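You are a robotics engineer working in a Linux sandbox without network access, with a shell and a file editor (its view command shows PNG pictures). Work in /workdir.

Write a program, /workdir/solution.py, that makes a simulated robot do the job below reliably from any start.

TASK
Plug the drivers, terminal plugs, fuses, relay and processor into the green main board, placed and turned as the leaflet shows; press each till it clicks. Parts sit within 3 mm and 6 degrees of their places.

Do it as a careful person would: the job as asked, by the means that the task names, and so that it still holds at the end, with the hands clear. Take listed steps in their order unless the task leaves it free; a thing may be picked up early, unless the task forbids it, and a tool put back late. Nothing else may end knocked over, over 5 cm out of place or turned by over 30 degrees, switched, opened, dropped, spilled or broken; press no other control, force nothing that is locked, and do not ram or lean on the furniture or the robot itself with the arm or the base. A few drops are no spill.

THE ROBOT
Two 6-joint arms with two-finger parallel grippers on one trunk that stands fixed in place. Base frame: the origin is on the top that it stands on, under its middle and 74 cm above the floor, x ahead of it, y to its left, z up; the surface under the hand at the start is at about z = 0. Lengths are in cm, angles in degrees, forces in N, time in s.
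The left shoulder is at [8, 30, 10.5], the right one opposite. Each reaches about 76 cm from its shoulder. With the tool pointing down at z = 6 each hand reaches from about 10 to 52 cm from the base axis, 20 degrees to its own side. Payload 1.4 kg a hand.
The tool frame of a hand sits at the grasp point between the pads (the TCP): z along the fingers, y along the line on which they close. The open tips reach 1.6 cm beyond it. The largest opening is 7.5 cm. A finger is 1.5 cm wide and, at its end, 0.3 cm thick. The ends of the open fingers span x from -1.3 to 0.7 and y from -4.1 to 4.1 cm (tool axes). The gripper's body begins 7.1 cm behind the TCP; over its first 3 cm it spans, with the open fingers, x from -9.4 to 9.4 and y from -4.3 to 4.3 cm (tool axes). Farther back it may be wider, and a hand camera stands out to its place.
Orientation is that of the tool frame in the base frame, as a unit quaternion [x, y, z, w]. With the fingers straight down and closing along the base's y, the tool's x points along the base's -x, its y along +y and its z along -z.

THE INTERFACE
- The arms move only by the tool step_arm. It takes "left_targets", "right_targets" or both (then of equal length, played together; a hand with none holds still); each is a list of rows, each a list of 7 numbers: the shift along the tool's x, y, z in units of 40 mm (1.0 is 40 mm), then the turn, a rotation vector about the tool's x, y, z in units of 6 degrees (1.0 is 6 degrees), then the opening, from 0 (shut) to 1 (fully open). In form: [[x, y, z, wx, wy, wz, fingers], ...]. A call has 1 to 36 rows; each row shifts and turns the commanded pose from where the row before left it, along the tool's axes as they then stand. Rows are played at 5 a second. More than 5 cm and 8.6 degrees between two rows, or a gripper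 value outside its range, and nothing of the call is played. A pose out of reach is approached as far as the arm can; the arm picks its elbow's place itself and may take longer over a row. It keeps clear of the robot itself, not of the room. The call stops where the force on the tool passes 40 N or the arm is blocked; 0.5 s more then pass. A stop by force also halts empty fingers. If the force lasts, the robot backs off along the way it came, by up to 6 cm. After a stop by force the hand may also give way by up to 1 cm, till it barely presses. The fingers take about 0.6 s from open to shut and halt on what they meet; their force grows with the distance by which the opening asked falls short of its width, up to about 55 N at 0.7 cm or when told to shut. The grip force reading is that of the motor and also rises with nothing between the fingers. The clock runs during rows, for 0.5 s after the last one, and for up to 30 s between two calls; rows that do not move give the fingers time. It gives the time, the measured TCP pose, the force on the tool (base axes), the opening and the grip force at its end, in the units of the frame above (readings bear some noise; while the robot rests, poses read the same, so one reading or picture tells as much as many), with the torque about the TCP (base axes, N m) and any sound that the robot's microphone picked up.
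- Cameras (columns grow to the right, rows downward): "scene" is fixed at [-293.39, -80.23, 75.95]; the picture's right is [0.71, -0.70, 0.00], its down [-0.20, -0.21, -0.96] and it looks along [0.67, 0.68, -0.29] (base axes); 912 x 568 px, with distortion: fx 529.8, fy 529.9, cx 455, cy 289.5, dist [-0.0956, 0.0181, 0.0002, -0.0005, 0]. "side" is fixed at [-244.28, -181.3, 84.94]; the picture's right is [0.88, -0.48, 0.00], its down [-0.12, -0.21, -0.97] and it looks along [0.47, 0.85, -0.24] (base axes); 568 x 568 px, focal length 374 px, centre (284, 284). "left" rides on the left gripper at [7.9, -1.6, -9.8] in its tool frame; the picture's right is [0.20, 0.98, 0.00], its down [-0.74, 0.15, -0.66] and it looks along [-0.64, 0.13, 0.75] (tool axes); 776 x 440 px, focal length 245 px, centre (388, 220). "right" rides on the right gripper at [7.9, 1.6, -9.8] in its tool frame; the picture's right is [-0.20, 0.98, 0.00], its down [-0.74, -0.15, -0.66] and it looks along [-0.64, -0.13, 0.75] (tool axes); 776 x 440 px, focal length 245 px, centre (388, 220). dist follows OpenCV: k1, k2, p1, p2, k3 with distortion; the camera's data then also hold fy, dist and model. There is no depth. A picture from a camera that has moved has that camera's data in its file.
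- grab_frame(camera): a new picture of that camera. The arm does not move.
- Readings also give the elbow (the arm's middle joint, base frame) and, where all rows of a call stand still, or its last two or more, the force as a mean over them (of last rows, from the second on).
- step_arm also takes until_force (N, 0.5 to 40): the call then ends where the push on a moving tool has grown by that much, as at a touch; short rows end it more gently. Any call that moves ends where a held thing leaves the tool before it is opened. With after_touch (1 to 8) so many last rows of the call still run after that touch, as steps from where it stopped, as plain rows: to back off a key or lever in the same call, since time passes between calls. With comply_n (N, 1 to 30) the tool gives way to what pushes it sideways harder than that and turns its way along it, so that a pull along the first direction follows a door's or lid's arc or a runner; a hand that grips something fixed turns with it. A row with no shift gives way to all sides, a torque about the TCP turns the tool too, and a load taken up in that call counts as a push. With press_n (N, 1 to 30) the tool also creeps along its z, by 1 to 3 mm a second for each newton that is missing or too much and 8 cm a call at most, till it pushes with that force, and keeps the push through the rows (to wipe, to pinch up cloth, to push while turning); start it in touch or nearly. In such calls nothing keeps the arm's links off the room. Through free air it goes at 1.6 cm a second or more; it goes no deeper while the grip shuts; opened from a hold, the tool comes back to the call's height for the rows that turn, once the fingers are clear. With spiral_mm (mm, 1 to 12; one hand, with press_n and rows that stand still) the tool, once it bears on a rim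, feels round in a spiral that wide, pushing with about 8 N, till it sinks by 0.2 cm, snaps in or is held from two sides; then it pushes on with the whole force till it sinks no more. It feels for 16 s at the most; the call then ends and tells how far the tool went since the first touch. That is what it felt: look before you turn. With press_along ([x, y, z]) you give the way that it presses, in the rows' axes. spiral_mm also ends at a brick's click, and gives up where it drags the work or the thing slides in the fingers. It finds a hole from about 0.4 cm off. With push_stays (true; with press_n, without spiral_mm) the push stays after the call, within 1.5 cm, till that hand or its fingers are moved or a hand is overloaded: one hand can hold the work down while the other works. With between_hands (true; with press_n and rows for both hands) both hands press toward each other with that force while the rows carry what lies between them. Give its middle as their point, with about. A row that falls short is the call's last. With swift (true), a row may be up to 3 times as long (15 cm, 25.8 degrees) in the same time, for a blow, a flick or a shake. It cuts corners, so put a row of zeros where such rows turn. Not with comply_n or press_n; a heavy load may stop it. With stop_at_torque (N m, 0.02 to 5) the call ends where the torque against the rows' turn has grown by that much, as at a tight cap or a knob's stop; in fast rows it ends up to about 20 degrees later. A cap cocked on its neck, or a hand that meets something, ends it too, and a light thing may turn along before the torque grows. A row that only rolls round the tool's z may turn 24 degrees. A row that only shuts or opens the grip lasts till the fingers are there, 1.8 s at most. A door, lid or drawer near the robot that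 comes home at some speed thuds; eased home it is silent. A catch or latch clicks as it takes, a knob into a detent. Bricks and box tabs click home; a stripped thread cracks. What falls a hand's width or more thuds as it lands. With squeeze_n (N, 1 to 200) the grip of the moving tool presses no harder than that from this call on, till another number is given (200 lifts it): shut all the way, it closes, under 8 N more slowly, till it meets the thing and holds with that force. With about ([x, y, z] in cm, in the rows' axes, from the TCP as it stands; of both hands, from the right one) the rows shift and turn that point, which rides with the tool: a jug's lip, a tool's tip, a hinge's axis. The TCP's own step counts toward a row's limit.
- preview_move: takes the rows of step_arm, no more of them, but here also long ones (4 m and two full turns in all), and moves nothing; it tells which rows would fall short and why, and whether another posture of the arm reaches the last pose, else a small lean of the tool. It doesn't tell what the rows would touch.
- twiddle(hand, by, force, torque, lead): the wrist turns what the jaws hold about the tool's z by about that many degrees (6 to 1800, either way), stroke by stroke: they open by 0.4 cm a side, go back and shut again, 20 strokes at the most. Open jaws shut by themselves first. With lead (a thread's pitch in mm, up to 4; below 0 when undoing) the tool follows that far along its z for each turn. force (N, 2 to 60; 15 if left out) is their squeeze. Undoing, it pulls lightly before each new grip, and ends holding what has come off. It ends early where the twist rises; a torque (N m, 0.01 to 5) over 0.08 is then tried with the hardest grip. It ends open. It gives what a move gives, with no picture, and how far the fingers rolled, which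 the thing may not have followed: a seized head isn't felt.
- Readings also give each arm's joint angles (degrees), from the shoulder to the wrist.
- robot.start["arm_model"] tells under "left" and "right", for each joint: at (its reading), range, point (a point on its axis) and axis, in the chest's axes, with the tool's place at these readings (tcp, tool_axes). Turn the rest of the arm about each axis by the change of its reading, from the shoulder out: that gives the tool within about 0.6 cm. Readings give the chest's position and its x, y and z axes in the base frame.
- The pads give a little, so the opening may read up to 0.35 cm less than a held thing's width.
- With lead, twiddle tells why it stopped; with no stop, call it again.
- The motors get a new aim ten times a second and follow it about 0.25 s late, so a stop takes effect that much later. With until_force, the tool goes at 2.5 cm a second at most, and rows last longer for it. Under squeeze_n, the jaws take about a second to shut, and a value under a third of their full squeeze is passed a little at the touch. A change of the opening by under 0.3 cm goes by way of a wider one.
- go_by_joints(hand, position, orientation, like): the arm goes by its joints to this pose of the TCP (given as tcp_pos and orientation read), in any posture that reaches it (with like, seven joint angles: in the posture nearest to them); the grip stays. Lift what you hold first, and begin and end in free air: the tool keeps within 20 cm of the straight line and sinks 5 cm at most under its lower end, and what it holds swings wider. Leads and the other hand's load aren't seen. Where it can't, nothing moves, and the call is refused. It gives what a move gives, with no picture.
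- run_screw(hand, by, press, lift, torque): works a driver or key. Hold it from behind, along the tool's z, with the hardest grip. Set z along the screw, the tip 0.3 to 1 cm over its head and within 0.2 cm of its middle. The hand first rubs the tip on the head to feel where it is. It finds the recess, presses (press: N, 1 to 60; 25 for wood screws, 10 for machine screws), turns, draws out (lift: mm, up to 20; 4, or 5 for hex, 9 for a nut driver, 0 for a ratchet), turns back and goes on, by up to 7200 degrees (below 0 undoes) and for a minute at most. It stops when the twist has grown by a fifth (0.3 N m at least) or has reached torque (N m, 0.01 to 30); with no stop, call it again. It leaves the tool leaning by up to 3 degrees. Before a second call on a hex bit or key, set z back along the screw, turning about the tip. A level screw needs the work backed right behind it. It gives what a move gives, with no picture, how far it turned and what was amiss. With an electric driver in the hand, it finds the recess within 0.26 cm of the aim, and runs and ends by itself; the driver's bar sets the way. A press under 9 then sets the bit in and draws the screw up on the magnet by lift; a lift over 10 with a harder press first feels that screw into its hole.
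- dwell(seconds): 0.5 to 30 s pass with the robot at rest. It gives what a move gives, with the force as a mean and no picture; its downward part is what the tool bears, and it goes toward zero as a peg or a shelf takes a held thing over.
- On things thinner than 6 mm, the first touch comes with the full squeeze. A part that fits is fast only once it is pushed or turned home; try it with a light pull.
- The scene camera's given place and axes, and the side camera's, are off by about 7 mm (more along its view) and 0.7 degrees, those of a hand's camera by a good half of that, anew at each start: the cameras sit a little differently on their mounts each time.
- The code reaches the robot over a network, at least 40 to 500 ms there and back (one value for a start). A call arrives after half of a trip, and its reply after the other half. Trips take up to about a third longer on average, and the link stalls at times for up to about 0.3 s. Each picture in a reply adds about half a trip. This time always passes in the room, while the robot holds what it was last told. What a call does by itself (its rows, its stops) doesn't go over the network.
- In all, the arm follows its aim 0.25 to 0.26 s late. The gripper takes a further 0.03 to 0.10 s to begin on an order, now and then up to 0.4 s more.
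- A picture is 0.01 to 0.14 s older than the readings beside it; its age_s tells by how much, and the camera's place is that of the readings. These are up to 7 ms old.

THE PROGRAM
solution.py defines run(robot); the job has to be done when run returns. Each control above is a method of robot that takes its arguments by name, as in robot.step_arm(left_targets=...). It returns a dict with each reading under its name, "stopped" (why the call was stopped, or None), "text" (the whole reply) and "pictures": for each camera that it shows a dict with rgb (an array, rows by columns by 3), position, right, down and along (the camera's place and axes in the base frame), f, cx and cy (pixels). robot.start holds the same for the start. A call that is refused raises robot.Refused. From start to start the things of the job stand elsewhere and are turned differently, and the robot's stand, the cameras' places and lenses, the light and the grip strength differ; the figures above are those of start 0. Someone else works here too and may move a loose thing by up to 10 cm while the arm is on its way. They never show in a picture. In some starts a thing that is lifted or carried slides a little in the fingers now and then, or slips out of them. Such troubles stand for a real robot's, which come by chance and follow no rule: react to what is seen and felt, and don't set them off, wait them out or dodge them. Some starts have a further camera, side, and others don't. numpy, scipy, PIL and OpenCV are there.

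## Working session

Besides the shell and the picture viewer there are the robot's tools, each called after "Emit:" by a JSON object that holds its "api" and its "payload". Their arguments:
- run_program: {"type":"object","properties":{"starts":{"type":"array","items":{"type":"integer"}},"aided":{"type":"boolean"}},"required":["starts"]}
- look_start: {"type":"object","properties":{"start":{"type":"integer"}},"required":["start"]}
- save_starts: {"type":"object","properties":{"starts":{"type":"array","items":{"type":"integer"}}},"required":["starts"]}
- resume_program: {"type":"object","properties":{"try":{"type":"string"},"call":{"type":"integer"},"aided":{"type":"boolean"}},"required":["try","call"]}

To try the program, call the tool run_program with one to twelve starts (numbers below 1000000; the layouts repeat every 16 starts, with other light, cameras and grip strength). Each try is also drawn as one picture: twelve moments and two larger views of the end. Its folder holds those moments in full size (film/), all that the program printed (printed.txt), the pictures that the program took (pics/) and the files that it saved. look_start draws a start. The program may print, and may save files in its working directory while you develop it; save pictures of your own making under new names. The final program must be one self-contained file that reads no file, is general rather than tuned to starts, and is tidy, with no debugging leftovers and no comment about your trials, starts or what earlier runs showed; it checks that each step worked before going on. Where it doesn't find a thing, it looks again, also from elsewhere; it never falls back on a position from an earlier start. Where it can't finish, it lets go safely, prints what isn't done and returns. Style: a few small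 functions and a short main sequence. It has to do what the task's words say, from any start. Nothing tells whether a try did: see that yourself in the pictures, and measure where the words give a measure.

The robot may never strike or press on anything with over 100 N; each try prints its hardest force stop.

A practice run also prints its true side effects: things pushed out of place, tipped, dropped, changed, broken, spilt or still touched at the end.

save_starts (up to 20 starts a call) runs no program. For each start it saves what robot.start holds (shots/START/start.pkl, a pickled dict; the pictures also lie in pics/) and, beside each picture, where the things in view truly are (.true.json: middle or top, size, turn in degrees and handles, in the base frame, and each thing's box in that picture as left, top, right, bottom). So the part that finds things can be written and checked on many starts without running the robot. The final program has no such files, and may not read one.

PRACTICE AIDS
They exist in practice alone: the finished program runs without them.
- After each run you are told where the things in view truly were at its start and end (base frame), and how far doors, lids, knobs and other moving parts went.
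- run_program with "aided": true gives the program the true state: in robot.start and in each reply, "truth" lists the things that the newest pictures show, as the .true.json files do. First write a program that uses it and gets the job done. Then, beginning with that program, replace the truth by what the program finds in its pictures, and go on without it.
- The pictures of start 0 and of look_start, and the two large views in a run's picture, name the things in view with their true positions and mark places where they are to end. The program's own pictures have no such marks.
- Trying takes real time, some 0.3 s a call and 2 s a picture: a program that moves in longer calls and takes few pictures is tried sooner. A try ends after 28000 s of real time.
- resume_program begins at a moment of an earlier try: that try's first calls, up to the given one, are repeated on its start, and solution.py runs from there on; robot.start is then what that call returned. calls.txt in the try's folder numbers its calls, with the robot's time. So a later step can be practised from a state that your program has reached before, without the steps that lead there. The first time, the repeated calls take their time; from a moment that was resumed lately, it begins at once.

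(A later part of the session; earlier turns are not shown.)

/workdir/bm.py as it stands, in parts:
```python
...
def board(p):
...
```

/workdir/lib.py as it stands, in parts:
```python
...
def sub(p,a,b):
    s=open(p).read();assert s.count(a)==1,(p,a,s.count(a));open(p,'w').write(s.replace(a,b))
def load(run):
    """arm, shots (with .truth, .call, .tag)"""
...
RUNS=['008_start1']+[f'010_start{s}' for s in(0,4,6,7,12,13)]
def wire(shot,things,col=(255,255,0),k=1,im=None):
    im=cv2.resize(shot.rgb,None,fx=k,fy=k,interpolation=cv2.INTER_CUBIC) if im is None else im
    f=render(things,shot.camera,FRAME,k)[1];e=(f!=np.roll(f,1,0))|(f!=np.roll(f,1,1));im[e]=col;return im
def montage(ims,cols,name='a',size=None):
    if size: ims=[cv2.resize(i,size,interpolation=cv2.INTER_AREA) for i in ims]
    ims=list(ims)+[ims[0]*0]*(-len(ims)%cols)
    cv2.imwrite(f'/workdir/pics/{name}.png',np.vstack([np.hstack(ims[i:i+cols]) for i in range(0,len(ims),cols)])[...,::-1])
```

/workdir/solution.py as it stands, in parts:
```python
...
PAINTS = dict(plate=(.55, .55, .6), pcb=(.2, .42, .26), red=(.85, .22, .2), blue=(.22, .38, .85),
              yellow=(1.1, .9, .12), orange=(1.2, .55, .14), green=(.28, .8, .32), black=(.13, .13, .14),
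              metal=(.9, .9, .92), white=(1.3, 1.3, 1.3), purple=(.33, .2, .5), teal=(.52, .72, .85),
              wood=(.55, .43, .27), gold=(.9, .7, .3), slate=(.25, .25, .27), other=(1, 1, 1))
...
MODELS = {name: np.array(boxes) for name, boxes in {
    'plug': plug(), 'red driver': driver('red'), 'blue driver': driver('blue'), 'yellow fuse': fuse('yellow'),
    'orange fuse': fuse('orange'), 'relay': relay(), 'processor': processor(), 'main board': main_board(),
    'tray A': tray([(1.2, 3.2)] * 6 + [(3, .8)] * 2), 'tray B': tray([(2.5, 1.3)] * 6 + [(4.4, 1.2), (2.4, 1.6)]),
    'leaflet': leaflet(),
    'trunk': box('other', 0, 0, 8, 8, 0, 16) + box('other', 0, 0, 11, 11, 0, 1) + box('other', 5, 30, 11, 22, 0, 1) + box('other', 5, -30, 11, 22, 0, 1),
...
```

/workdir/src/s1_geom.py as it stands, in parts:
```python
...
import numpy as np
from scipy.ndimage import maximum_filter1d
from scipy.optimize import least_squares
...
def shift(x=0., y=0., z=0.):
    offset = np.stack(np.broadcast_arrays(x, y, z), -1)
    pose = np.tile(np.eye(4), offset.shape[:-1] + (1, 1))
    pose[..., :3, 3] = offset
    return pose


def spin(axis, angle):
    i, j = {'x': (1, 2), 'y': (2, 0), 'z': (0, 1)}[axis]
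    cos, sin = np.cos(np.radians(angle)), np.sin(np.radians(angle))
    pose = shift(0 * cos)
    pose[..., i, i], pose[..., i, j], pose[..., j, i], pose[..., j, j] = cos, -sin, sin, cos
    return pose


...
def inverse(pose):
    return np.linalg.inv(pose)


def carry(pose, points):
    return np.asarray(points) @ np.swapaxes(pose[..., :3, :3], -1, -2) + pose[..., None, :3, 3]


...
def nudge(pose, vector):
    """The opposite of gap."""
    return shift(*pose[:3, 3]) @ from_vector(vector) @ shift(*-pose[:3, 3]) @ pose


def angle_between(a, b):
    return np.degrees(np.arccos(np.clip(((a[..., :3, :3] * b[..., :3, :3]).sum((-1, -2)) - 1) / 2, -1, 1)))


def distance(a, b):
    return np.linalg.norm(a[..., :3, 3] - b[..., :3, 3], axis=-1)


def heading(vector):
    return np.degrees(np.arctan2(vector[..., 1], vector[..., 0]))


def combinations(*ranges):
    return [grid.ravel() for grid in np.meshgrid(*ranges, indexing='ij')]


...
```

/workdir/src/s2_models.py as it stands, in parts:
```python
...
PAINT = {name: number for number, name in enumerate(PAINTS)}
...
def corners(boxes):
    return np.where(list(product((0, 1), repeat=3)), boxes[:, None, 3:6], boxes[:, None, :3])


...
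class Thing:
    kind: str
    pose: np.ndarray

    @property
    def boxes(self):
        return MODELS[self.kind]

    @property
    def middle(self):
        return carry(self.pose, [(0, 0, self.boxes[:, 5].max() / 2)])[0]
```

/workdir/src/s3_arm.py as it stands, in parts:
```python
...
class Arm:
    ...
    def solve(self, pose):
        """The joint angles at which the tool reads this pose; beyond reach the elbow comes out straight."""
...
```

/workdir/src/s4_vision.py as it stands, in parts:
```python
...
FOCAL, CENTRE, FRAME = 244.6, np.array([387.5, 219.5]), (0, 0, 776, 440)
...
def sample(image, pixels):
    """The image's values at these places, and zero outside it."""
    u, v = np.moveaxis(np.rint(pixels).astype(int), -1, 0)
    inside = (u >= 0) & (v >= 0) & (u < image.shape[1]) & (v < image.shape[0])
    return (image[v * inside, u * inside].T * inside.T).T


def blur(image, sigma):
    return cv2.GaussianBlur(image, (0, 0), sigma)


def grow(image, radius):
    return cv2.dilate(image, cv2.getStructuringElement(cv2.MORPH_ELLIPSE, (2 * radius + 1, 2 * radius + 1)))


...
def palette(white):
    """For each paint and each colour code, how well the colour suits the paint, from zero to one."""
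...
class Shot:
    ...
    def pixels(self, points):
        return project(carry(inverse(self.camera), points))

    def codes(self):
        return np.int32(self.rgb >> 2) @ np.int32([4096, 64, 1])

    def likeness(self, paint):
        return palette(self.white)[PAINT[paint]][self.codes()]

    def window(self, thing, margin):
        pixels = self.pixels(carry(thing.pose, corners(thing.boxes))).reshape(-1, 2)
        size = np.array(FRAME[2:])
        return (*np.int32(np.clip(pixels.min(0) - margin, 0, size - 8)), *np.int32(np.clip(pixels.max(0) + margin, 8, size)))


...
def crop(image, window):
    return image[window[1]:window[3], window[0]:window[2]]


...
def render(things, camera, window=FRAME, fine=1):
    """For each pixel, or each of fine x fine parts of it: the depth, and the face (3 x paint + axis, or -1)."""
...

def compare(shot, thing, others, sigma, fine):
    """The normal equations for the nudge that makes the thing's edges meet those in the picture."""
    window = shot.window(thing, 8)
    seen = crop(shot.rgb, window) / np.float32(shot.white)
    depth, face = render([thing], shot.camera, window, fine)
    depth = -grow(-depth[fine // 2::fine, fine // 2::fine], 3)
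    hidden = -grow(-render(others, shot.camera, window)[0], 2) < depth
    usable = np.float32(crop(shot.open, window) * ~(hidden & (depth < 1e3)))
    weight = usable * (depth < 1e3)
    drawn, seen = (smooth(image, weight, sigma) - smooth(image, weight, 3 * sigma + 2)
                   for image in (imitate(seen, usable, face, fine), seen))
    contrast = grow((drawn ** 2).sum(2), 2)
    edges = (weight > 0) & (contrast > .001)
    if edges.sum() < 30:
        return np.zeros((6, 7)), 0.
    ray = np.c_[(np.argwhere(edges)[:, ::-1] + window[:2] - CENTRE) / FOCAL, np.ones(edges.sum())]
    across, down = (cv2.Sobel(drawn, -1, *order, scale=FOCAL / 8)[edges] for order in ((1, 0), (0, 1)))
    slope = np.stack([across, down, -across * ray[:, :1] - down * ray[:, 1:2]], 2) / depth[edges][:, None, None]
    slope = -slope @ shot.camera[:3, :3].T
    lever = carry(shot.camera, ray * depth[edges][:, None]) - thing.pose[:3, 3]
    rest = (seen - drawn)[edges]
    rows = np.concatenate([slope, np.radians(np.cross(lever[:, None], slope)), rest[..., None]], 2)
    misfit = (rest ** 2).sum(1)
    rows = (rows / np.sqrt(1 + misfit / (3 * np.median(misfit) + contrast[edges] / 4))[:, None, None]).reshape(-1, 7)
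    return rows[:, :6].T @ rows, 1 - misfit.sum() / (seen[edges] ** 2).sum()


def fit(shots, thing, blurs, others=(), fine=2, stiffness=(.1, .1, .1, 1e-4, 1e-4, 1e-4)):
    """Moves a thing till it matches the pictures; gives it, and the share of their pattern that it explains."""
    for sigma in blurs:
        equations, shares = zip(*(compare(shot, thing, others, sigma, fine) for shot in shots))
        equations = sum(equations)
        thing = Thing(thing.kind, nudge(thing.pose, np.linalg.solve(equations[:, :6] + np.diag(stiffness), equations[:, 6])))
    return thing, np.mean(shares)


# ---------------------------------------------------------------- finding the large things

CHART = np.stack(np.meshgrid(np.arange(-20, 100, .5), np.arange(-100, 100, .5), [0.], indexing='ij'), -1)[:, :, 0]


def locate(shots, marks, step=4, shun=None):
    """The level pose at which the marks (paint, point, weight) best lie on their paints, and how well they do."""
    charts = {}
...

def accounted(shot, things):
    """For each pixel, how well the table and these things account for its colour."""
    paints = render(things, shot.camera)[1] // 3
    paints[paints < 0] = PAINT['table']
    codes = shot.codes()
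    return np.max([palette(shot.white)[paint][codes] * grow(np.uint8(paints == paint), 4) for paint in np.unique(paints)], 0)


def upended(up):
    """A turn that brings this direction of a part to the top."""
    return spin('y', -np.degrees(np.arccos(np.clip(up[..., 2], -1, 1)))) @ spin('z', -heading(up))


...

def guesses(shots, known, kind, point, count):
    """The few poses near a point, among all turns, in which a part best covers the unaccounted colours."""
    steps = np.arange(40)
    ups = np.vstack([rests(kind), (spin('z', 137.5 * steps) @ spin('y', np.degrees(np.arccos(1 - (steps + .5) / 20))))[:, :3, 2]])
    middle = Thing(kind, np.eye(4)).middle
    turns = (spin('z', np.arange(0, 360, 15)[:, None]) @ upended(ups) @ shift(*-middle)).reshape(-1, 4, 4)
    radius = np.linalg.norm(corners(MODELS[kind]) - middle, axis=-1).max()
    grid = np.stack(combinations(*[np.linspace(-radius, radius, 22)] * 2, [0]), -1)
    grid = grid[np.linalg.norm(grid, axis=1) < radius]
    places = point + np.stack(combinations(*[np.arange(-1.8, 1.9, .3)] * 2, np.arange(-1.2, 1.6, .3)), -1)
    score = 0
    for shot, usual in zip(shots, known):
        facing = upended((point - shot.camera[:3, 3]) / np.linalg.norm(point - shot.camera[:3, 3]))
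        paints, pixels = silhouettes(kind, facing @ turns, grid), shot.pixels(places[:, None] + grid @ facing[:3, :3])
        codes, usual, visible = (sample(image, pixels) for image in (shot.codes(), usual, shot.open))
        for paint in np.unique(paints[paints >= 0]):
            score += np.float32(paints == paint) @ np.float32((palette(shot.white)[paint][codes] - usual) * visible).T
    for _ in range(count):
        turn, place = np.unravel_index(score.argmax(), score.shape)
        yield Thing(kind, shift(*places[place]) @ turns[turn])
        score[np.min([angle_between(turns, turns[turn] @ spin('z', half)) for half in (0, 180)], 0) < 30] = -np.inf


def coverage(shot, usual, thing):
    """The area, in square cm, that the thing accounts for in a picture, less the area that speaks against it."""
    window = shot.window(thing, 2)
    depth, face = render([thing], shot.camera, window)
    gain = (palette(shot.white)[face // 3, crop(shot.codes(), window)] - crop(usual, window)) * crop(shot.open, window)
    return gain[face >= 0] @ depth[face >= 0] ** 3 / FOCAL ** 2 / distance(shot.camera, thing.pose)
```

View /workdir/pics/a.png

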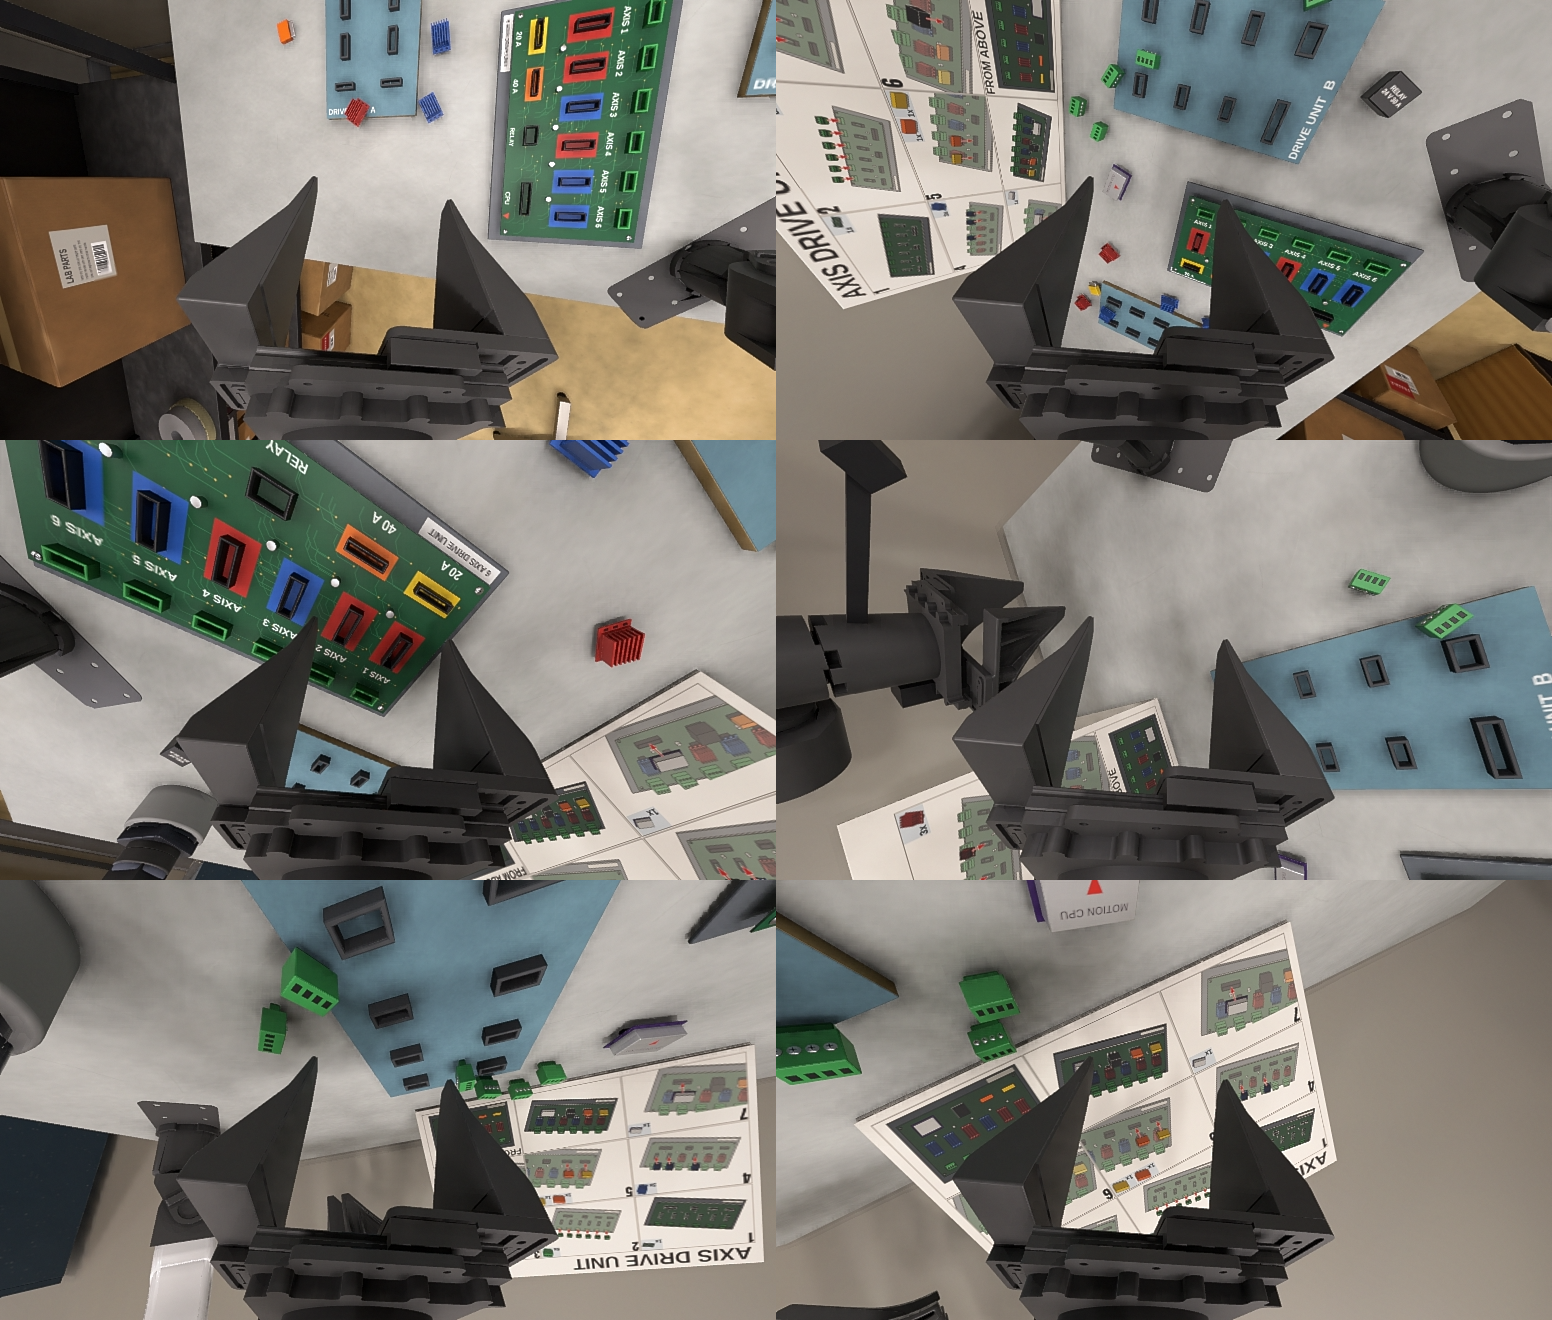

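```bash
cd /workdir && export OMP_NUM_THREADS=1 && cat >> src/s4_vision.py <<'E'


def recognise(shots, things, kind, point):
    """The part of this kind near a point, and how sure that is: above one half it is there."""
    known = [accounted(shot, things) for shot in shots]
    size = np.ptp(corners(MODELS[kind]).reshape(-1, 3), axis=0).prod() ** (2 / 3)

    def tried(guess, blurs):
        part, share = fit(shots, guess, blurs, things)
        return part, (share + np.mean([coverage(shot, usual, part) for shot, usual in zip(shots, known)]) / size) / 2

    rough = sorted((tried(guess, (2.5, 2, 1.5, 1)) for guess in guesses(shots, known, kind, point, 6)), key=lambda t: -t[1])
    return max((tried(Thing(kind, part.pose @ spin('z', half)), (1, .7, .5, .5))
                for part, _ in rough[:2] for half in (0, 180)), key=lambda t: t[1])
E
cat > t4.py <<'E'
from lib import *
KINDS={'motor driver':['red driver','blue driver'],'terminal plug':['plug'],'plug-in fuse':['yellow fuse','orange fuse'],'power relay':['relay'],'processor module':['processor']}
def one(run):
    arm,S=load(run);B=np.load(f'runs/{run}/board.npy');tr=[t for s in S for t in s.truth if 'main' in t['name']][-1];A=B@inverse(shift(*tr['centre'][:2])@spin('z',tr['yaw']))
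    things=[Thing('main board',B)]+[Thing(*t) for t in pickle.load(open(f'runs/{run}/trays.pkl','rb'))]
    C=[s for s in S if isinstance(s.tag,dict) and s.tag['name'] in KINDS];ims=[];out=[]
    for V in zip(C[::2],C[1::2]):
        t=V[0].tag;p=carry(A,[t['centre']])[0];t0=time.time();K=KINDS[t['name']]
        if len(K)>1: K=[max(K,key=lambda k:sum(sample(blur(s.likeness(k.split()[0]),8),s.pixels([p]))[0] for s in V))]
        T,sc=recognise(V,things,K[0],p);P=inverse(A)@T.pose
        out.append(f"{run} {V[0].call} {T.kind:12s} sc {sc:.2f} d {T.middle-p} tilt {np.degrees(np.arccos(P[2,2])):.0f}/{t['tilt']} dyaw {(heading(P[:3,0])-t['yaw']+180)%360-180:.0f} low {carry(T.pose,corners(T.boxes))[...,2].min():.2f} {time.time()-t0:.1f}s")
        for s in V:
            w=s.window(Thing(T.kind,shift(*p)@shift(z=-1.3)),12);ims.append(crop(wire(s,[T],k=3),np.array(w)*3))
    print('\n'.join(out));montage(ims,8,'r'+run,(190,190))
if __name__=='__main__':
    from multiprocessing import Pool
    Pool(2).map(one,sys.argv[1:] or RUNS,1)
E
python3 t4.py 010_start7 010_start0
```

```text
010_start0 41 plug         sc 0.66 d [ 0.29  0.11 -0.08] tilt 2/0 dyaw 1 low -0.11 1.1s
010_start0 45 plug         sc 0.47 d [ 0.34 -0.02  0.41] tilt 176/0 dyaw 179 low 0.37 1.0s
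010_start0 49 plug         sc 0.48 d [ 0.3   0.04 -0.08] tilt 11/0 dyaw -6 low 0.76 1.0s
010_start0 53 processor    sc -0.02 d [-0.07 -0.97 -0.63] tilt 16/0 dyaw -8 low -1.14 1.3s
010_start0 57 relay        sc 0.32 d [ 0.39 -0.82 -0.49] tilt 3/0 dyaw -89 low 0.44 1.4s
010_start0 61 plug         sc 0.57 d [ 0.25  0.08 -0.06] tilt 1/0 dyaw -0 low -0.08 1.0s
010_start0 65 plug         sc 0.47 d [ 0.04 -0.05  0.22] tilt 5/0 dyaw -3 low 0.14 1.1s
010_start0 69 yellow fuse  sc 0.70 d [0.19 0.09 0.06] tilt 89/90 dyaw -179 low -0.06 0.8s
010_start0 73 plug         sc 0.59 d [0.06 0.27 0.18] tilt 86/90 dyaw -0 low 0.16 0.9s
010_start0 77 red driver   sc 0.53 d [0.26 0.19 0.29] tilt 0/0 dyaw 177 low 0.26 1.2s
010_start0 81 blue driver  sc 0.44 d [0.09 0.04 0.32] tilt 2/0 dyaw -4 low 0.28 1.3s
010_start0 89 orange fuse  sc 0.86 d [ 0.22 -0.07  0.43] tilt 88/105 dyaw 177 low 1.76 1.0s
010_start0 93 blue driver  sc 0.55 d [0.31 0.11 0.25] tilt 6/0 dyaw 176 low 0.14 1.3s
010_start0 97 red driver   sc 0.40 d [-0.09  0.05  0.5 ] tilt 10/0 dyaw 175 low 0.38 1.2s
010_start0 101 blue driver  sc 0.23 d [0.29 0.15 0.17] tilt 38/37 dyaw -5 low -0.05 1.4s
010_start0 105 red driver   sc 0.39 d [-0.03  0.41  0.  ] tilt 63/0 dyaw 176 low -0.67 1.3s
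010_start7 41 plug         sc 0.87 d [-0.16  0.32 -0.16] tilt 1/0 dyaw -0 low -0.17 1.0s
010_start7 45 plug         sc 0.82 d [-0.21  0.24 -0.1 ] tilt 1/0 dyaw -0 low 0.87 1.0s
010_start7 49 relay        sc 0.47 d [ 0.21  0.39 -0.24] tilt 84/0 dyaw -169 low -0.17 1.3s
010_start7 53 plug         sc 0.73 d [-0.34  0.14 -0.09] tilt 1/0 dyaw -0 low 0.90 1.0s
010_start7 57 plug         sc 0.80 d [-0.25  0.2  -0.16] tilt 1/0 dyaw 0 low 0.82 0.9s
010_start7 61 plug         sc 0.74 d [-0.24 -0.06 -0.26] tilt 1/0 dyaw -2 low -0.28 1.0s
010_start7 65 plug         sc 0.84 d [-0.24  0.1  -0.17] tilt 1/0 dyaw -1 low -0.18 0.9s
010_start7 69 processor    sc 0.17 d [-0.26  0.09 -0.46] tilt 4/0 dyaw 0 low -0.57 1.3s
010_start7 73 red driver   sc 0.76 d [-0.16 -0.1  -0.18] tilt 1/0 dyaw -179 low -0.23 1.2s
010_start7 77 yellow fuse  sc 0.57 d [-0.18 -0.23 -0.28] tilt 82/80 dyaw 4 low -0.02 0.9s
010_start7 81 red driver   sc 0.65 d [ 0.25 -0.25  0.  ] tilt 3/0 dyaw 0 low -0.05 1.2s
010_start7 85 blue driver  sc 0.45 d [ 0.11 -0.15 -0.34] tilt 2/0 dyaw -1 low 0.62 1.2s
010_start7 89 blue driver  sc 0.46 d [ 0.05 -0.03 -0.31] tilt 8/0 dyaw -173 low -0.50 1.1s
010_start7 93 blue driver  sc 0.74 d [ 0.01 -0.1  -0.23] tilt 1/0 dyaw -0 low -0.26 1.5s
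010_start7 97 orange fuse  sc 0.84 d [ 0.16 -0.54 -0.11] tilt 90/90 dyaw 179 low -0.15 1.0s
010_start7 101 red driver   sc 0.70 d [ 0.09 -0.13 -0.2 ] tilt 0/0 dyaw 179 low 0.77 1.1s
```

```bash
cd /workdir && python3 -c "
import cv2,numpy as np
cv2.imwrite('pics/a.png',np.vstack([cv2.imread('pics/r010_start0.png'),cv2.imread('pics/r010_start7.png')]))"
```

```text
(no output)
```

View /workdir/pics/a.png

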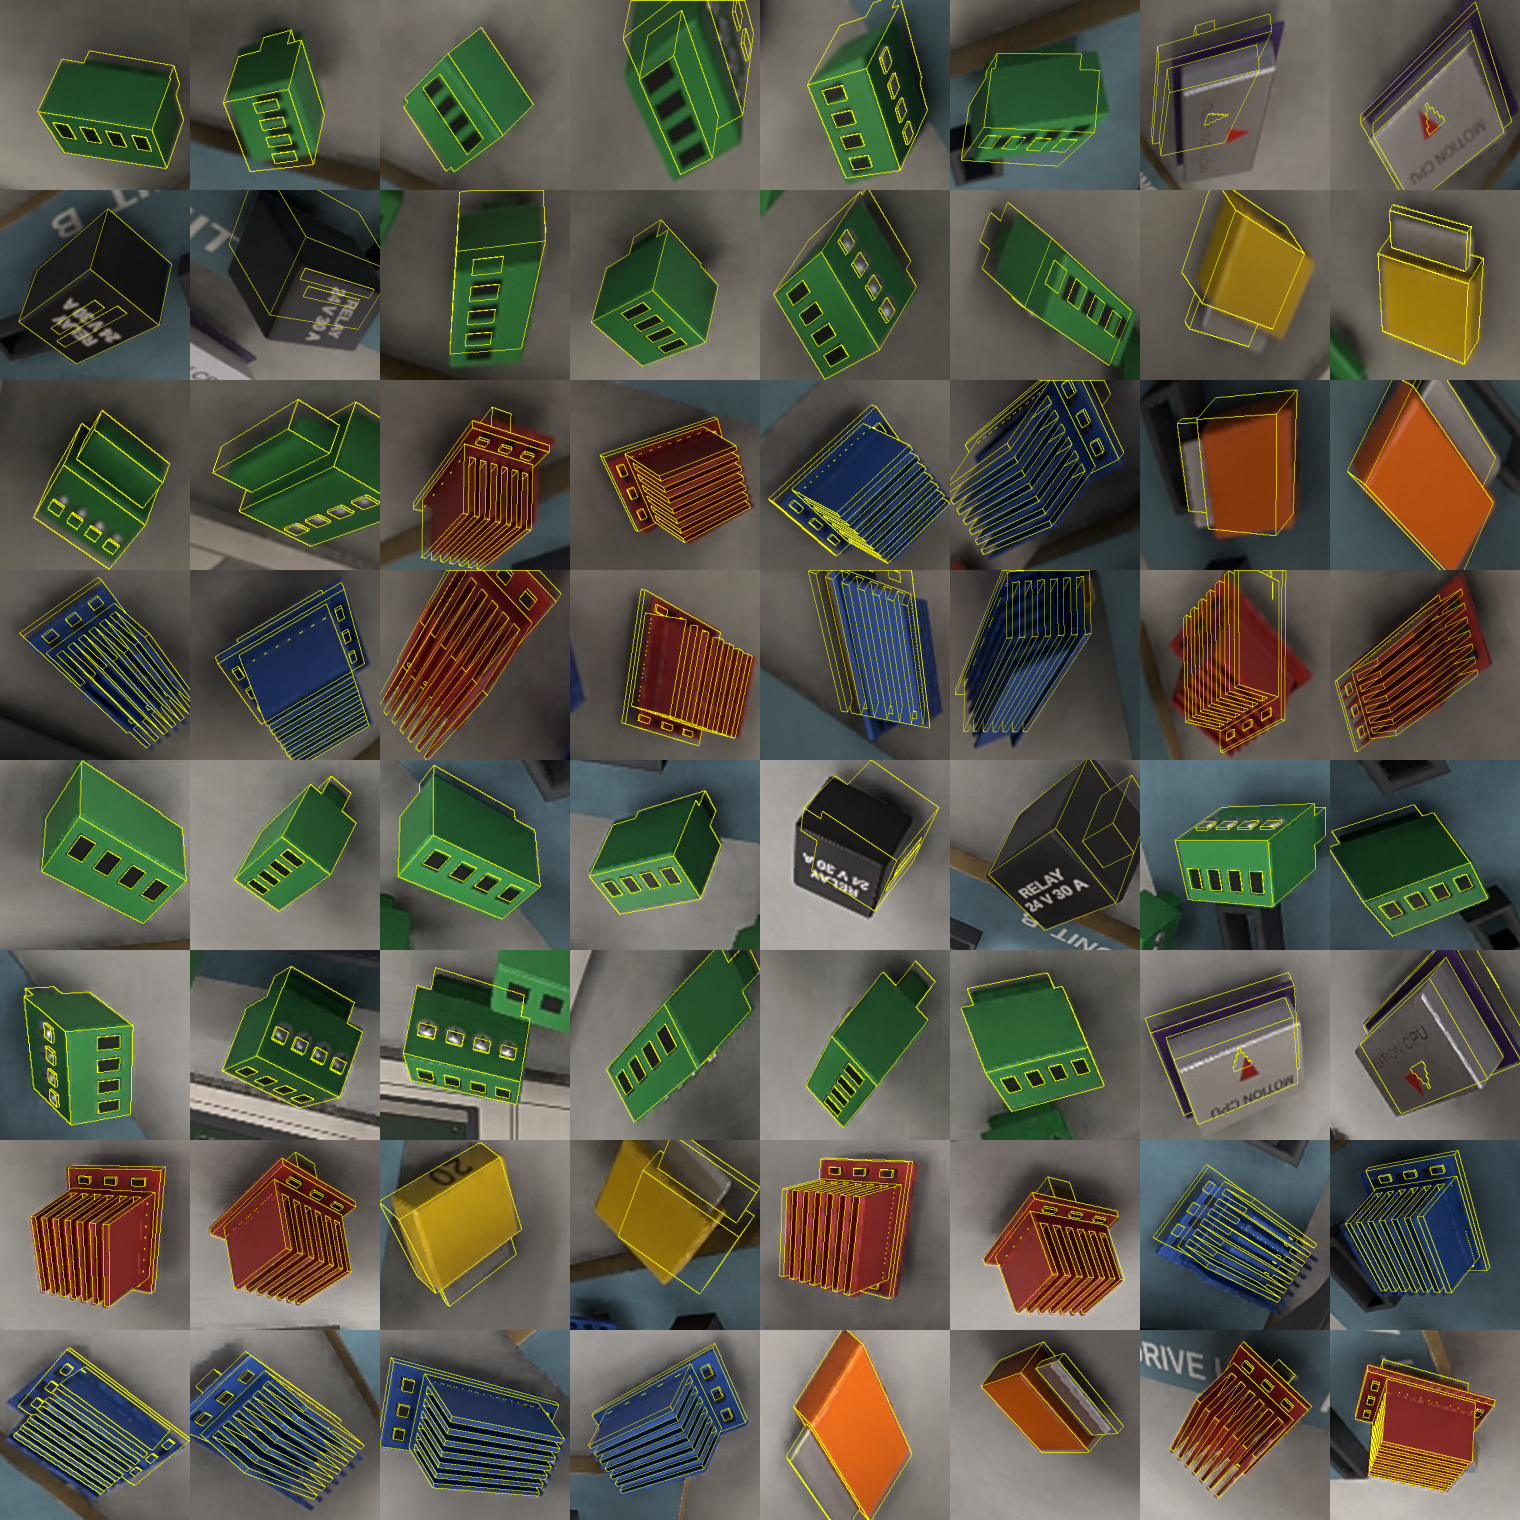

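```bash
cd /workdir && export OMP_NUM_THREADS=1 && cat > t5.py <<'E'
from lib import *
from t4 import KINDS
def one(run):
    arm,S=load(run);B=np.load(f'runs/{run}/board.npy');tr=[t for s in S for t in s.truth if 'main' in t['name']][-1];A=B@inverse(shift(*tr['centre'][:2])@spin('z',tr['yaw']))
    things=[Thing('main board',B)]+[Thing(*t) for t in pickle.load(open(f'runs/{run}/trays.pkl','rb'))]
    C=[s for s in S if isinstance(s.tag,dict) and s.tag['name'] in KINDS];out=[];px={}
    def gather(s,T,pre=''):
        f=render([T],s.camera)[1]//3;hsv=cv2.cvtColor(s.rgb/np.float32(s.white),cv2.COLOR_RGB2HSV)
        for p in np.unique(f[f>=0]):
            m=(cv2.erode(np.uint8(f==p),np.ones((3,3)))*s.open)>0
            if m.any(): v=hsv[m];px.setdefault((pre or T.kind.split()[-1])+':'+list(PAINTS)[p],[]).append(v[np.random.randint(len(v),size=100)])
    for s in C:
        t=s.tag;p=carry(A,[t['centre']])[0];K=KINDS[t['name']]
        if len(K)>1: K=[max(K,key=lambda k:sample(blur(s.likeness(k.split()[0]),8),s.pixels([p]))[0])]
        c=[]
        for sg in ((1,-1) if t['tilt'] else (1,)):
          for d in [(0,0,0),(.4,0,0),(-.4,0,0),(0,.4,0),(0,-.4,0)]:
            T=Thing(K[0],shift(*s.camera[:3,:3]@d)@A@shift(*t['centre'])@spin('z',t['yaw'])@spin('y' if 'driver' in K[0] else 'x',sg*t['tilt'])@shift(*-Thing(K[0],np.eye(4)).middle))
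            T1,_=fit([s],T,(3,2,2,1.5),things,stiffness=(1,1,1,1e9,1e9,1e9));c.append((*fit([s],T1,(1.5,1,1,.7,.5,.5),things),T))
        T,sh,T0=max(c,key=lambda x:x[1]);out.append((run,s.call,T.kind,sh,T.pose,T.middle-p,angle_between(T.pose,T0.pose),(T.middle-p)@(p-s.camera[:3,3])/np.linalg.norm(p-s.camera[:3,3])))
        if sh>.55: gather(s,T)
    for s in S[:18]:
        for T in things:
            T,sh=fit([s],T,(4,3,2,1),fine=1)
            if sh>.35: gather(s,T,T.kind[:4])
    return out,px
if __name__=='__main__':
    from multiprocessing import Pool
    R=Pool(2).map(one,RUNS,1);pickle.dump(R,open('t5.pkl','wb'))
    O=sum((r[0] for r in R),[])
    for k in sorted({o[2] for o in O}): print(k,'share',np.percentile([o[3] for o in O if o[2]==k],[5,25,50,95]),'ang',np.percentile([o[6] for o in O if o[2]==k],[50,75,90]),'depth',np.percentile([o[7] for o in O if o[2]==k],[10,50,90]))
    for run in RUNS:
        D=np.array([o[5] for o in O if o[0]==run]);print(run,np.median(D,0),np.percentile(np.linalg.norm(D[::2]-D[1::2],axis=1),[50,75,90]))
    for k in sorted({k for r in R for k in r[1]},key=lambda k:k.split(':')[::-1]):
        v=np.vstack([x for r in R for x in r[1].get(k,[])]);v[:,0]=(v[:,0]+35)%360-35;print(f'{k:18s}',len(v)//100,*[np.percentile(v[:,i],[3,12,50,88,97]).round(2 if i else 0) for i in range(3)])
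E
python3 t5.py
```

```text
blue driver share [0.1  0.43 0.6  0.74] ang [2.62 4.75 6.61] depth [-0.14  0.12  0.67]
orange fuse share [0.   0.18 0.65 0.77] ang [1.4  3.   3.21] depth [-0.01  0.06  0.35]
plug share [0.53 0.7  0.79 0.91] ang [1.38 2.12 3.88] depth [-0.19  0.18  0.52]
processor share [0.18 0.37 0.39 0.75] ang [3.94 7.37 9.69] depth [-0.51  0.07  1.26]
red driver share [0.   0.5  0.61 0.76] ang [2.03 4.03 9.47] depth [-0.17  0.06  0.47]
relay share [0.43 0.51 0.6  0.84] ang [2.6  3.25 8.2 ] depth [0.19 0.45 0.68]
yellow fuse share [0.53 0.62 0.71 0.81] ang [5.21 7.08 7.65] depth [-0.11  0.33  1.67]
008_start1 [0. 0. 0.] [0.16 0.54 1.14]
010_start0 [ 0.28  0.07 -0.11] [0.58 0.88 1.48]
010_start4 [ 0.04  0.05 -0.13] [0.35 0.44 0.65]
010_start6 [ 0.06  0.06 -0.25] [0.34 0.44 0.68]
010_start7 [-0.12  0.1  -0.16] [0.44 0.73 1.02]
010_start12 [ 0.07 -0.08 -0.16] [0.31 0.37 0.47]
010_start13 [ 0.02 -0.14 -0.13] [0.39 0.52 0.89]
driver:black       45 [ -7.  -3.   5. 233. 246.] [0.12 0.2  0.45 0.75 1.  ] [0.08 0.16 0.24 0.37 0.66]
main:black         98 [-16.  -1.  95. 234. 285.] [0.03 0.08 0.36 0.83 1.  ] [0.02 0.06 0.16 0.32 0.44]
plug:black         71 [ 14.  76. 116. 190. 263.] [0.02 0.04 0.16 0.4  0.52] [0.15 0.17 0.24 0.39 0.52]
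relay:black        8 [ -8.  25. 122. 248. 299.] [0.01 0.02 0.05 0.11 0.16] [0.12 0.15 0.19 0.35 0.45]
driver:blue        24 [220. 221. 222. 225. 227.] [0.52 0.6  0.69 0.92 1.  ] [0.23 0.34 0.6  0.86 1.01]
main:blue          91 [217. 219. 221. 223. 225.] [0.53 0.6  0.7  0.76 0.79] [0.46 0.66 0.95 1.14 1.24]
driver:gold        16 [ -1.  17.  37. 220. 238.] [0.05 0.11 0.36 0.81 0.88] [0.17 0.21 0.3  0.46 0.56]
main:green         96 [120. 124. 130. 135. 139.] [0.41 0.48 0.62 0.83 1.  ] [0.13 0.2  0.46 0.82 1.01]
plug:green         80 [119. 125. 130. 135. 141.] [0.3  0.43 0.53 0.59 0.64] [0.25 0.35 0.59 0.87 0.98]
fuse:metal         21 [-23.   4.  29. 274. 314.] [0.01 0.02 0.06 0.17 0.27] [0.37 0.5  0.74 0.93 1.  ]
plug:metal         28 [ 27.  90. 166. 210. 222.] [0.02 0.04 0.09 0.24 0.39] [0.32 0.41 0.71 1.27 1.54]
processor:metal    3 [-19. 212. 244. 281. 311.] [0.01 0.02 0.04 0.1  0.13] [0.57 0.72 1.26 1.43 1.46]
fuse:orange        10 [17. 18. 23. 24. 24.] [0.54 0.67 0.88 0.91 0.94] [0.29 0.63 1.01 1.3  1.37]
main:orange        71 [18. 20. 23. 25. 26.] [0.61 0.69 0.8  0.9  0.95] [0.72 0.92 1.2  1.4  1.52]
main:pcb           107 [103. 133. 143. 148. 162.] [0.07 0.25 0.43 0.58 0.63] [0.25 0.35 0.5  0.66 1.03]
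main:plate         107 [ -3. 145. 219. 239. 300.] [0.01 0.03 0.09 0.12 0.16] [0.16 0.31 0.54 0.75 1.06]
processor:purple   3 [227. 242. 258. 265. 270.] [0.02 0.07 0.25 0.5  0.56] [0.28 0.33 0.41 0.55 0.67]
driver:red         28 [-1.  0.  2.  3.  4.] [0.51 0.6  0.71 0.91 1.  ] [0.31 0.4  0.63 0.84 1.04]
main:red           89 [0. 1. 2. 4. 5.] [0.56 0.63 0.72 0.8  0.83] [0.54 0.68 0.94 1.14 1.25]
processor:red      3 [-2. -0.  1.  2.  3.] [0.47 0.56 0.61 0.77 0.78] [0.78 0.87 0.94 0.98 0.99]
tray:slate         124 [  0. 172. 213. 232. 281.] [0.02 0.06 0.14 0.31 0.61] [0.06 0.12 0.26 0.48 0.77]
tray:teal          133 [ 77. 198. 200. 202. 205.] [0.12 0.24 0.31 0.32 0.53] [0.47 0.72 0.9  1.04 1.2 ]
relay:white        7 [-22.   4.  55. 278. 314.] [0.01 0.02 0.03 0.07 0.17] [0.18 0.22 0.75 1.17 1.36]
tray:wood          116 [  9.  33.  38.  46. 200.] [0.08 0.22 0.39 0.5  0.65] [0.23 0.32 0.49 0.68 0.87]
fuse:yellow        12 [20. 43. 47. 48. 49.] [0.72 0.8  0.86 0.9  0.93] [0.73 0.95 1.16 1.31 1.35]
main:yellow        64 [44. 46. 48. 50. 54.] [0.59 0.65 0.79 0.89 0.95] [0.72 0.87 1.22 1.41 1.54]
```

```bash
cd /workdir && export OMP_NUM_THREADS=1 && cat > e.py <<'E'
from lib import sub
p='src/s4_vision.py'
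s=open(p).read()
a=s.index('def fit(');b=s.index('# ---------------------------------------------------------------- finding the large')
s=s[:a]+'''def fit(shots, thing, blurs, others=(), fine=2, stiffness=(.1, .1, .1, 1e-4, 1e-4, 1e-4)):
    """Moves a thing till it matches the pictures, each of which may show it slightly shifted."""
    slips, tie = np.zeros((len(shots), 6)), np.diag([5, 5, 5, 50, 50, 50.])
    for sigma in blurs:
        equations, shares, areas = map(np.array, zip(*(
            compare(shot, Thing(thing.kind, nudge(thing.pose, slip)), others, sigma, fine) for shot, slip in zip(shots, slips))))
        equations[..., 6:] += equations[..., :6] @ slips[..., None]
        give = np.linalg.solve(equations[..., :6] + tie, equations)
        total = (tie @ give).sum(0)
        step = np.linalg.solve(total[:, :6] + np.diag(stiffness), total[:, 6])
        slips = give @ np.r_[-step, 1]
        thing = Thing(thing.kind, nudge(thing.pose, step), shares.mean(), areas.mean() / thing.size.prod() ** (2 / 3))
    return thing


'''+s[b:]
a=s.index('def accounted(');b=s.index('def upended')
s=s[:a]+s[b:]
a=s.index('def coverage(')
s=s[:a]+'''def recognise(shots, things, kind, point):
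    """The part of this kind that best matches the pictures near a point."""
    rough = sorted((fit(shots, guess, (3, 2, 1.5, 1), things) for guess in guesses(shots, things, kind, point, 8)), key=merit)
    return max((fit(shots, Thing(kind, part.pose @ spin('z', turn)), (2, 1.5, 1, .7, .5), things)
                for part in rough[-2:] for turn in range(0, 360, 90 if kind == 'relay' else 180)), key=merit)
'''
open(p,'w').write(s)
sub(p,'def compare(','''def accounted(shot, faces, window=FRAME):
    """For each pixel, how well these faces and the table account for its colour."""
    paints, codes = np.where(faces < 0, PAINT['table'], faces // 3), shot.codes(window)
    return np.max([palette(shot.white)[paint][codes] * grow(np.uint8(paints == paint), 4) for paint in np.unique(paints)], 0)


def compare(''')
sub(p,'''    """The normal equations for the nudge that makes the thing's edges meet those in the picture."""''','''    """The normal equations for the nudge that makes the thing's edges meet those in the picture, the share of
    the pattern there that the thing explains, and the area of colour that it alone accounts for."""''')
sub(p,'''    depth = -grow(-depth[fine // 2::fine, fine // 2::fine], 3)
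    hidden = -grow(-render(others, shot.camera, window)[0], 2) < depth
''','''    depth, paints = -grow(-depth[fine // 2::fine, fine // 2::fine], 3), face[fine // 2::fine, fine // 2::fine] // 3
    behind, backdrop = render(others, shot.camera, window)
    hidden = -grow(-behind, 2) < depth - .7
''')
sub(p,"return np.zeros((6, 7)), 0.","return np.zeros((6, 7)), 0., 0.")
sub(p,'''    return rows[:, :6].T @ rows, 1 - misfit.sum() / (seen[edges] ** 2).sum()''','''    gain = (palette(shot.white)[paints, shot.codes(window)] - accounted(shot, backdrop, window)) * usable
    area = gain[paints >= 0] @ depth[paints >= 0] ** 3 / FOCAL ** 2 / distance(shot.camera, thing.pose)
    return rows[:, :6].T @ rows, 1 - misfit.sum() / (seen[edges] ** 2).sum(), area''')
sub(p,'''    def codes(self):
        return np.int32(self.rgb >> 2)''','''    def codes(self, window=FRAME):
        return np.int32(crop(self.rgb, window) >> 2)''')
sub(p,"def guesses(shots, known,","def guesses(shots, things,")
sub(p,'''    places = point + np.stack(combinations(*[np.arange(-1.8, 1.9, .3)] * 2, np.arange(-1.2, 1.6, .3)), -1)
    score = 0
    for shot, usual in zip(shots, known):
''','''    places = point + np.stack(combinations(*[np.linspace(-1.8, 1.8, 13)] * 2, np.linspace(-1.2, 1.5, 10)), -1)
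    score = 0
    for shot in shots:
        usual = accounted(shot, render(things, shot.camera)[1])
''')
sub(p,'''        for paint in np.unique(paints[paints >= 0]):
            score += np.float32(paints == paint) @ np.float32((palette(shot.white)[paint][codes] - usual) * visible).T
''','''        exact = sum(np.float32(paints == paint) @ np.float32((palette(shot.white)[paint][codes] - usual) * visible).T
                    for paint in np.unique(paints[paints >= 0]))
        score += exact + 3 * maximum_filter(exact.reshape(-1, 13, 13, 10), (1, 3, 3, 3)).reshape(exact.shape)
''')
sub('src/s1_geom.py','import maximum_filter1d','import maximum_filter')
sub('src/s6_plan.py','maximum_filter1d','maximum_filter')
sub('src/s2_models.py','''    kind: str
    pose: np.ndarray
''','''    """Share and cover tell how well its pattern and its colours matched the pictures."""
    kind: str
    pose: np.ndarray
    share: float = 0.
    cover: float = 0.
''')
sub('src/s2_models.py','''    @property
    def middle(self):
        return carry(self.pose, [(0, 0, self.boxes[:, 5].max() / 2)])[0]
''','''    @property
    def size(self):
        return self.boxes[:, 3:6].max(0) - self.boxes[:, :3].min(0)

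    @property
    def middle(self):
        return carry(self.pose, [(0, 0, self.size[2] / 2)])[0]


def merit(thing):
    return (thing.share + thing.cover) / 2
''')
sub('t4.py',"T,sc=recognise(V,things,K[0],p)","T=recognise(V,things,K[0],p)")
sub('t4.py',"sc {sc:.2f}","sc {T.share:.2f} {T.cover:.2f}")
sub('t4.py',"        out.append(","""        dy=(heading(P[:3,0])-t['yaw']+180)%360-180;tl=np.degrees(np.arccos(P[2,2]))
        if ' ' in K[0]: dy=(dy+90)%180-90
        if abs(dy)<5 and abs(tl-t['tilt'])<5 and merit(T)>.55: continue
        out.append(""")
sub('t4.py',"print('\\n'.join(out));montage(ims,8,'r'+run,(190,190))","print('\\n'.join(out));return ims")
sub('t4.py',"Pool(2).map(one,sys.argv[1:] or RUNS,1)","montage(sum(Pool(2).map(one,sys.argv[1:] or RUNS,1),[]),10,'a',(156,156))")
E
python3 e.py; python3 t4.py
```

```text
010_start0 41 plug         sc 0.44 0.97 d [ 0.39 -0.01  0.31] tilt 170/0 dyaw 178 low 0.16 1.1s
010_start0 53 processor    sc 0.06 -0.02 d [ 0.53 -0.13 -0.08] tilt 15/0 dyaw -176 low -0.45 1.4s
010_start0 57 relay        sc 0.16 0.65 d [ 0.44 -0.74 -0.31] tilt 2/0 dyaw 0 low 0.64 2.2s
010_start0 65 plug         sc 0.38 0.57 d [0.09 0.17 0.11] tilt 3/0 dyaw 0 low 0.09 1.3s
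010_start0 81 blue driver  sc 0.37 0.67 d [ 0.12  0.47 -0.06] tilt 3/0 dyaw -0 low -0.15 1.5s
010_start0 97 red driver   sc 0.22 0.60 d [ 0.25 -0.22  0.4 ] tilt 2/0 dyaw 178 low 0.34 1.4s
010_start0 101 blue driver  sc -0.02 0.53 d [ 0.37  0.3  -0.17] tilt 46/37 dyaw -174 low -0.34 1.4s
010_start0 105 red driver   sc 0.10 0.73 d [0.12 0.49 0.06] tilt 14/0 dyaw -5 low -0.07 1.6s
010_start6 45 relay        sc 0.50 0.48 d [ 0.25 -0.12 -0.67] tilt 113/115 dyaw 168 low -0.71 1.5s
010_start6 81 blue driver  sc 0.23 0.77 d [ 0.1  -0.1  -0.28] tilt 6/0 dyaw -4 low -0.43 1.5s
010_start6 97 orange fuse  sc 0.27 0.59 d [-2.3   1.77 -1.71] tilt 78/90 dyaw -17 low -2.35 0.8s
010_start12 41 processor    sc -0.24 -0.03 d [-0.24 -0.22 -0.72] tilt 6/0 dyaw 179 low -0.95 1.9s
010_start12 49 relay        sc 0.37 0.43 d [-0.25  0.2   0.08] tilt 92/0 dyaw -89 low 0.17 1.8s
010_start12 61 plug         sc 0.50 0.62 d [-0.11 -0.61 -0.33] tilt 6/0 dyaw -1 low -0.39 1.2s
010_start12 81 plug         sc 0.33 0.73 d [ 0.03 -0.24 -0.27] tilt 1/0 dyaw -1 low -0.28 1.2s
010_start12 93 blue driver  sc 0.28 0.65 d [ 0.06 -0.38 -0.5 ] tilt 3/0 dyaw -2 low -0.56 1.5s
010_start12 97 orange fuse  sc 0.25 0.59 d [ 0.14  0.86 -0.24] tilt 95/90 dyaw 179 low 0.25 1.1s
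008_start1 51 plug         sc 0.27 0.54 d [-0.18 -0.79 -0.62] tilt 89/0 dyaw -132 low -0.44 0.8s
008_start1 63 plug         sc 0.60 0.58 d [ 0.05 -0.26  0.14] tilt 40/0 dyaw 42 low -0.17 0.7s
008_start1 67 orange fuse  sc 0.00 0.00 d [-1.8  1.8 -0.9] tilt 94/90 dyaw 1 low -2.10 0.6s
008_start1 71 orange fuse  sc 0.00 0.00 d [-1.8 -1.8 -1.2] tilt 34/73 dyaw 125 low -1.75 0.6s
008_start1 75 red driver   sc 0.00 0.00 d [-1.8 -1.8 -1.2] tilt 22/0 dyaw 92 low -1.55 0.7s
008_start1 79 red driver   sc 0.47 0.31 d [-1.81 -1.15  0.46] tilt 48/37 dyaw -175 low 1.17 0.9s
008_start1 87 red driver   sc 0.20 -0.07 d [-5.71 -2.63  2.62] tilt 111/0 dyaw -88 low 1.99 1.0s
008_start1 91 red driver   sc 0.00 0.00 d [-1.8 -1.8 -1.2] tilt 22/0 dyaw 59 low -1.55 0.7s
008_start1 95 blue driver  sc 0.37 0.35 d [ 0.32 -0.34 -0.72] tilt 2/0 dyaw 1 low -0.78 0.9s
010_start4 61 plug         sc 0.57 1.18 d [ 0.11  0.19 -0.29] tilt 89/90 dyaw -180 low -0.31 1.0s
010_start4 65 processor    sc 0.17 -0.11 d [-1.64 -0.53 -1.49] tilt 50/27 dyaw -25 low -2.99 1.3s
010_start4 73 relay        sc 0.29 0.90 d [ 0.35  0.23 -0.54] tilt 91/90 dyaw 179 low -0.56 1.9s
010_start7 49 relay        sc 0.39 0.61 d [-0.26  0.48 -0.07] tilt 88/0 dyaw 16 low 0.08 2.0s
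010_start7 69 processor    sc 0.32 0.07 d [-0.39  0.11 -0.25] tilt 3/0 dyaw -180 low -0.33 1.5s
010_start7 85 blue driver  sc 0.32 0.74 d [ 0.07 -0.23 -0.12] tilt 7/0 dyaw 178 low 0.82 1.4s
010_start7 89 blue driver  sc 0.32 0.72 d [ 0.02 -0.08  0.  ] tilt 9/0 dyaw -0 low -0.10 1.4s
010_start7 101 red driver   sc 0.01 0.62 d [ 0.67  0.11 -0.71] tilt 26/0 dyaw -163 low -0.16 1.2s
010_start13 41 relay        sc 0.17 0.27 d [-0.34 -0.04 -0.93] tilt 18/0 dyaw 82 low -1.20 1.6s
010_start13 45 plug         sc -0.03 -0.52 d [2.03 1.87 1.16] tilt 114/0 dyaw -155 low 0.76 1.0s
```

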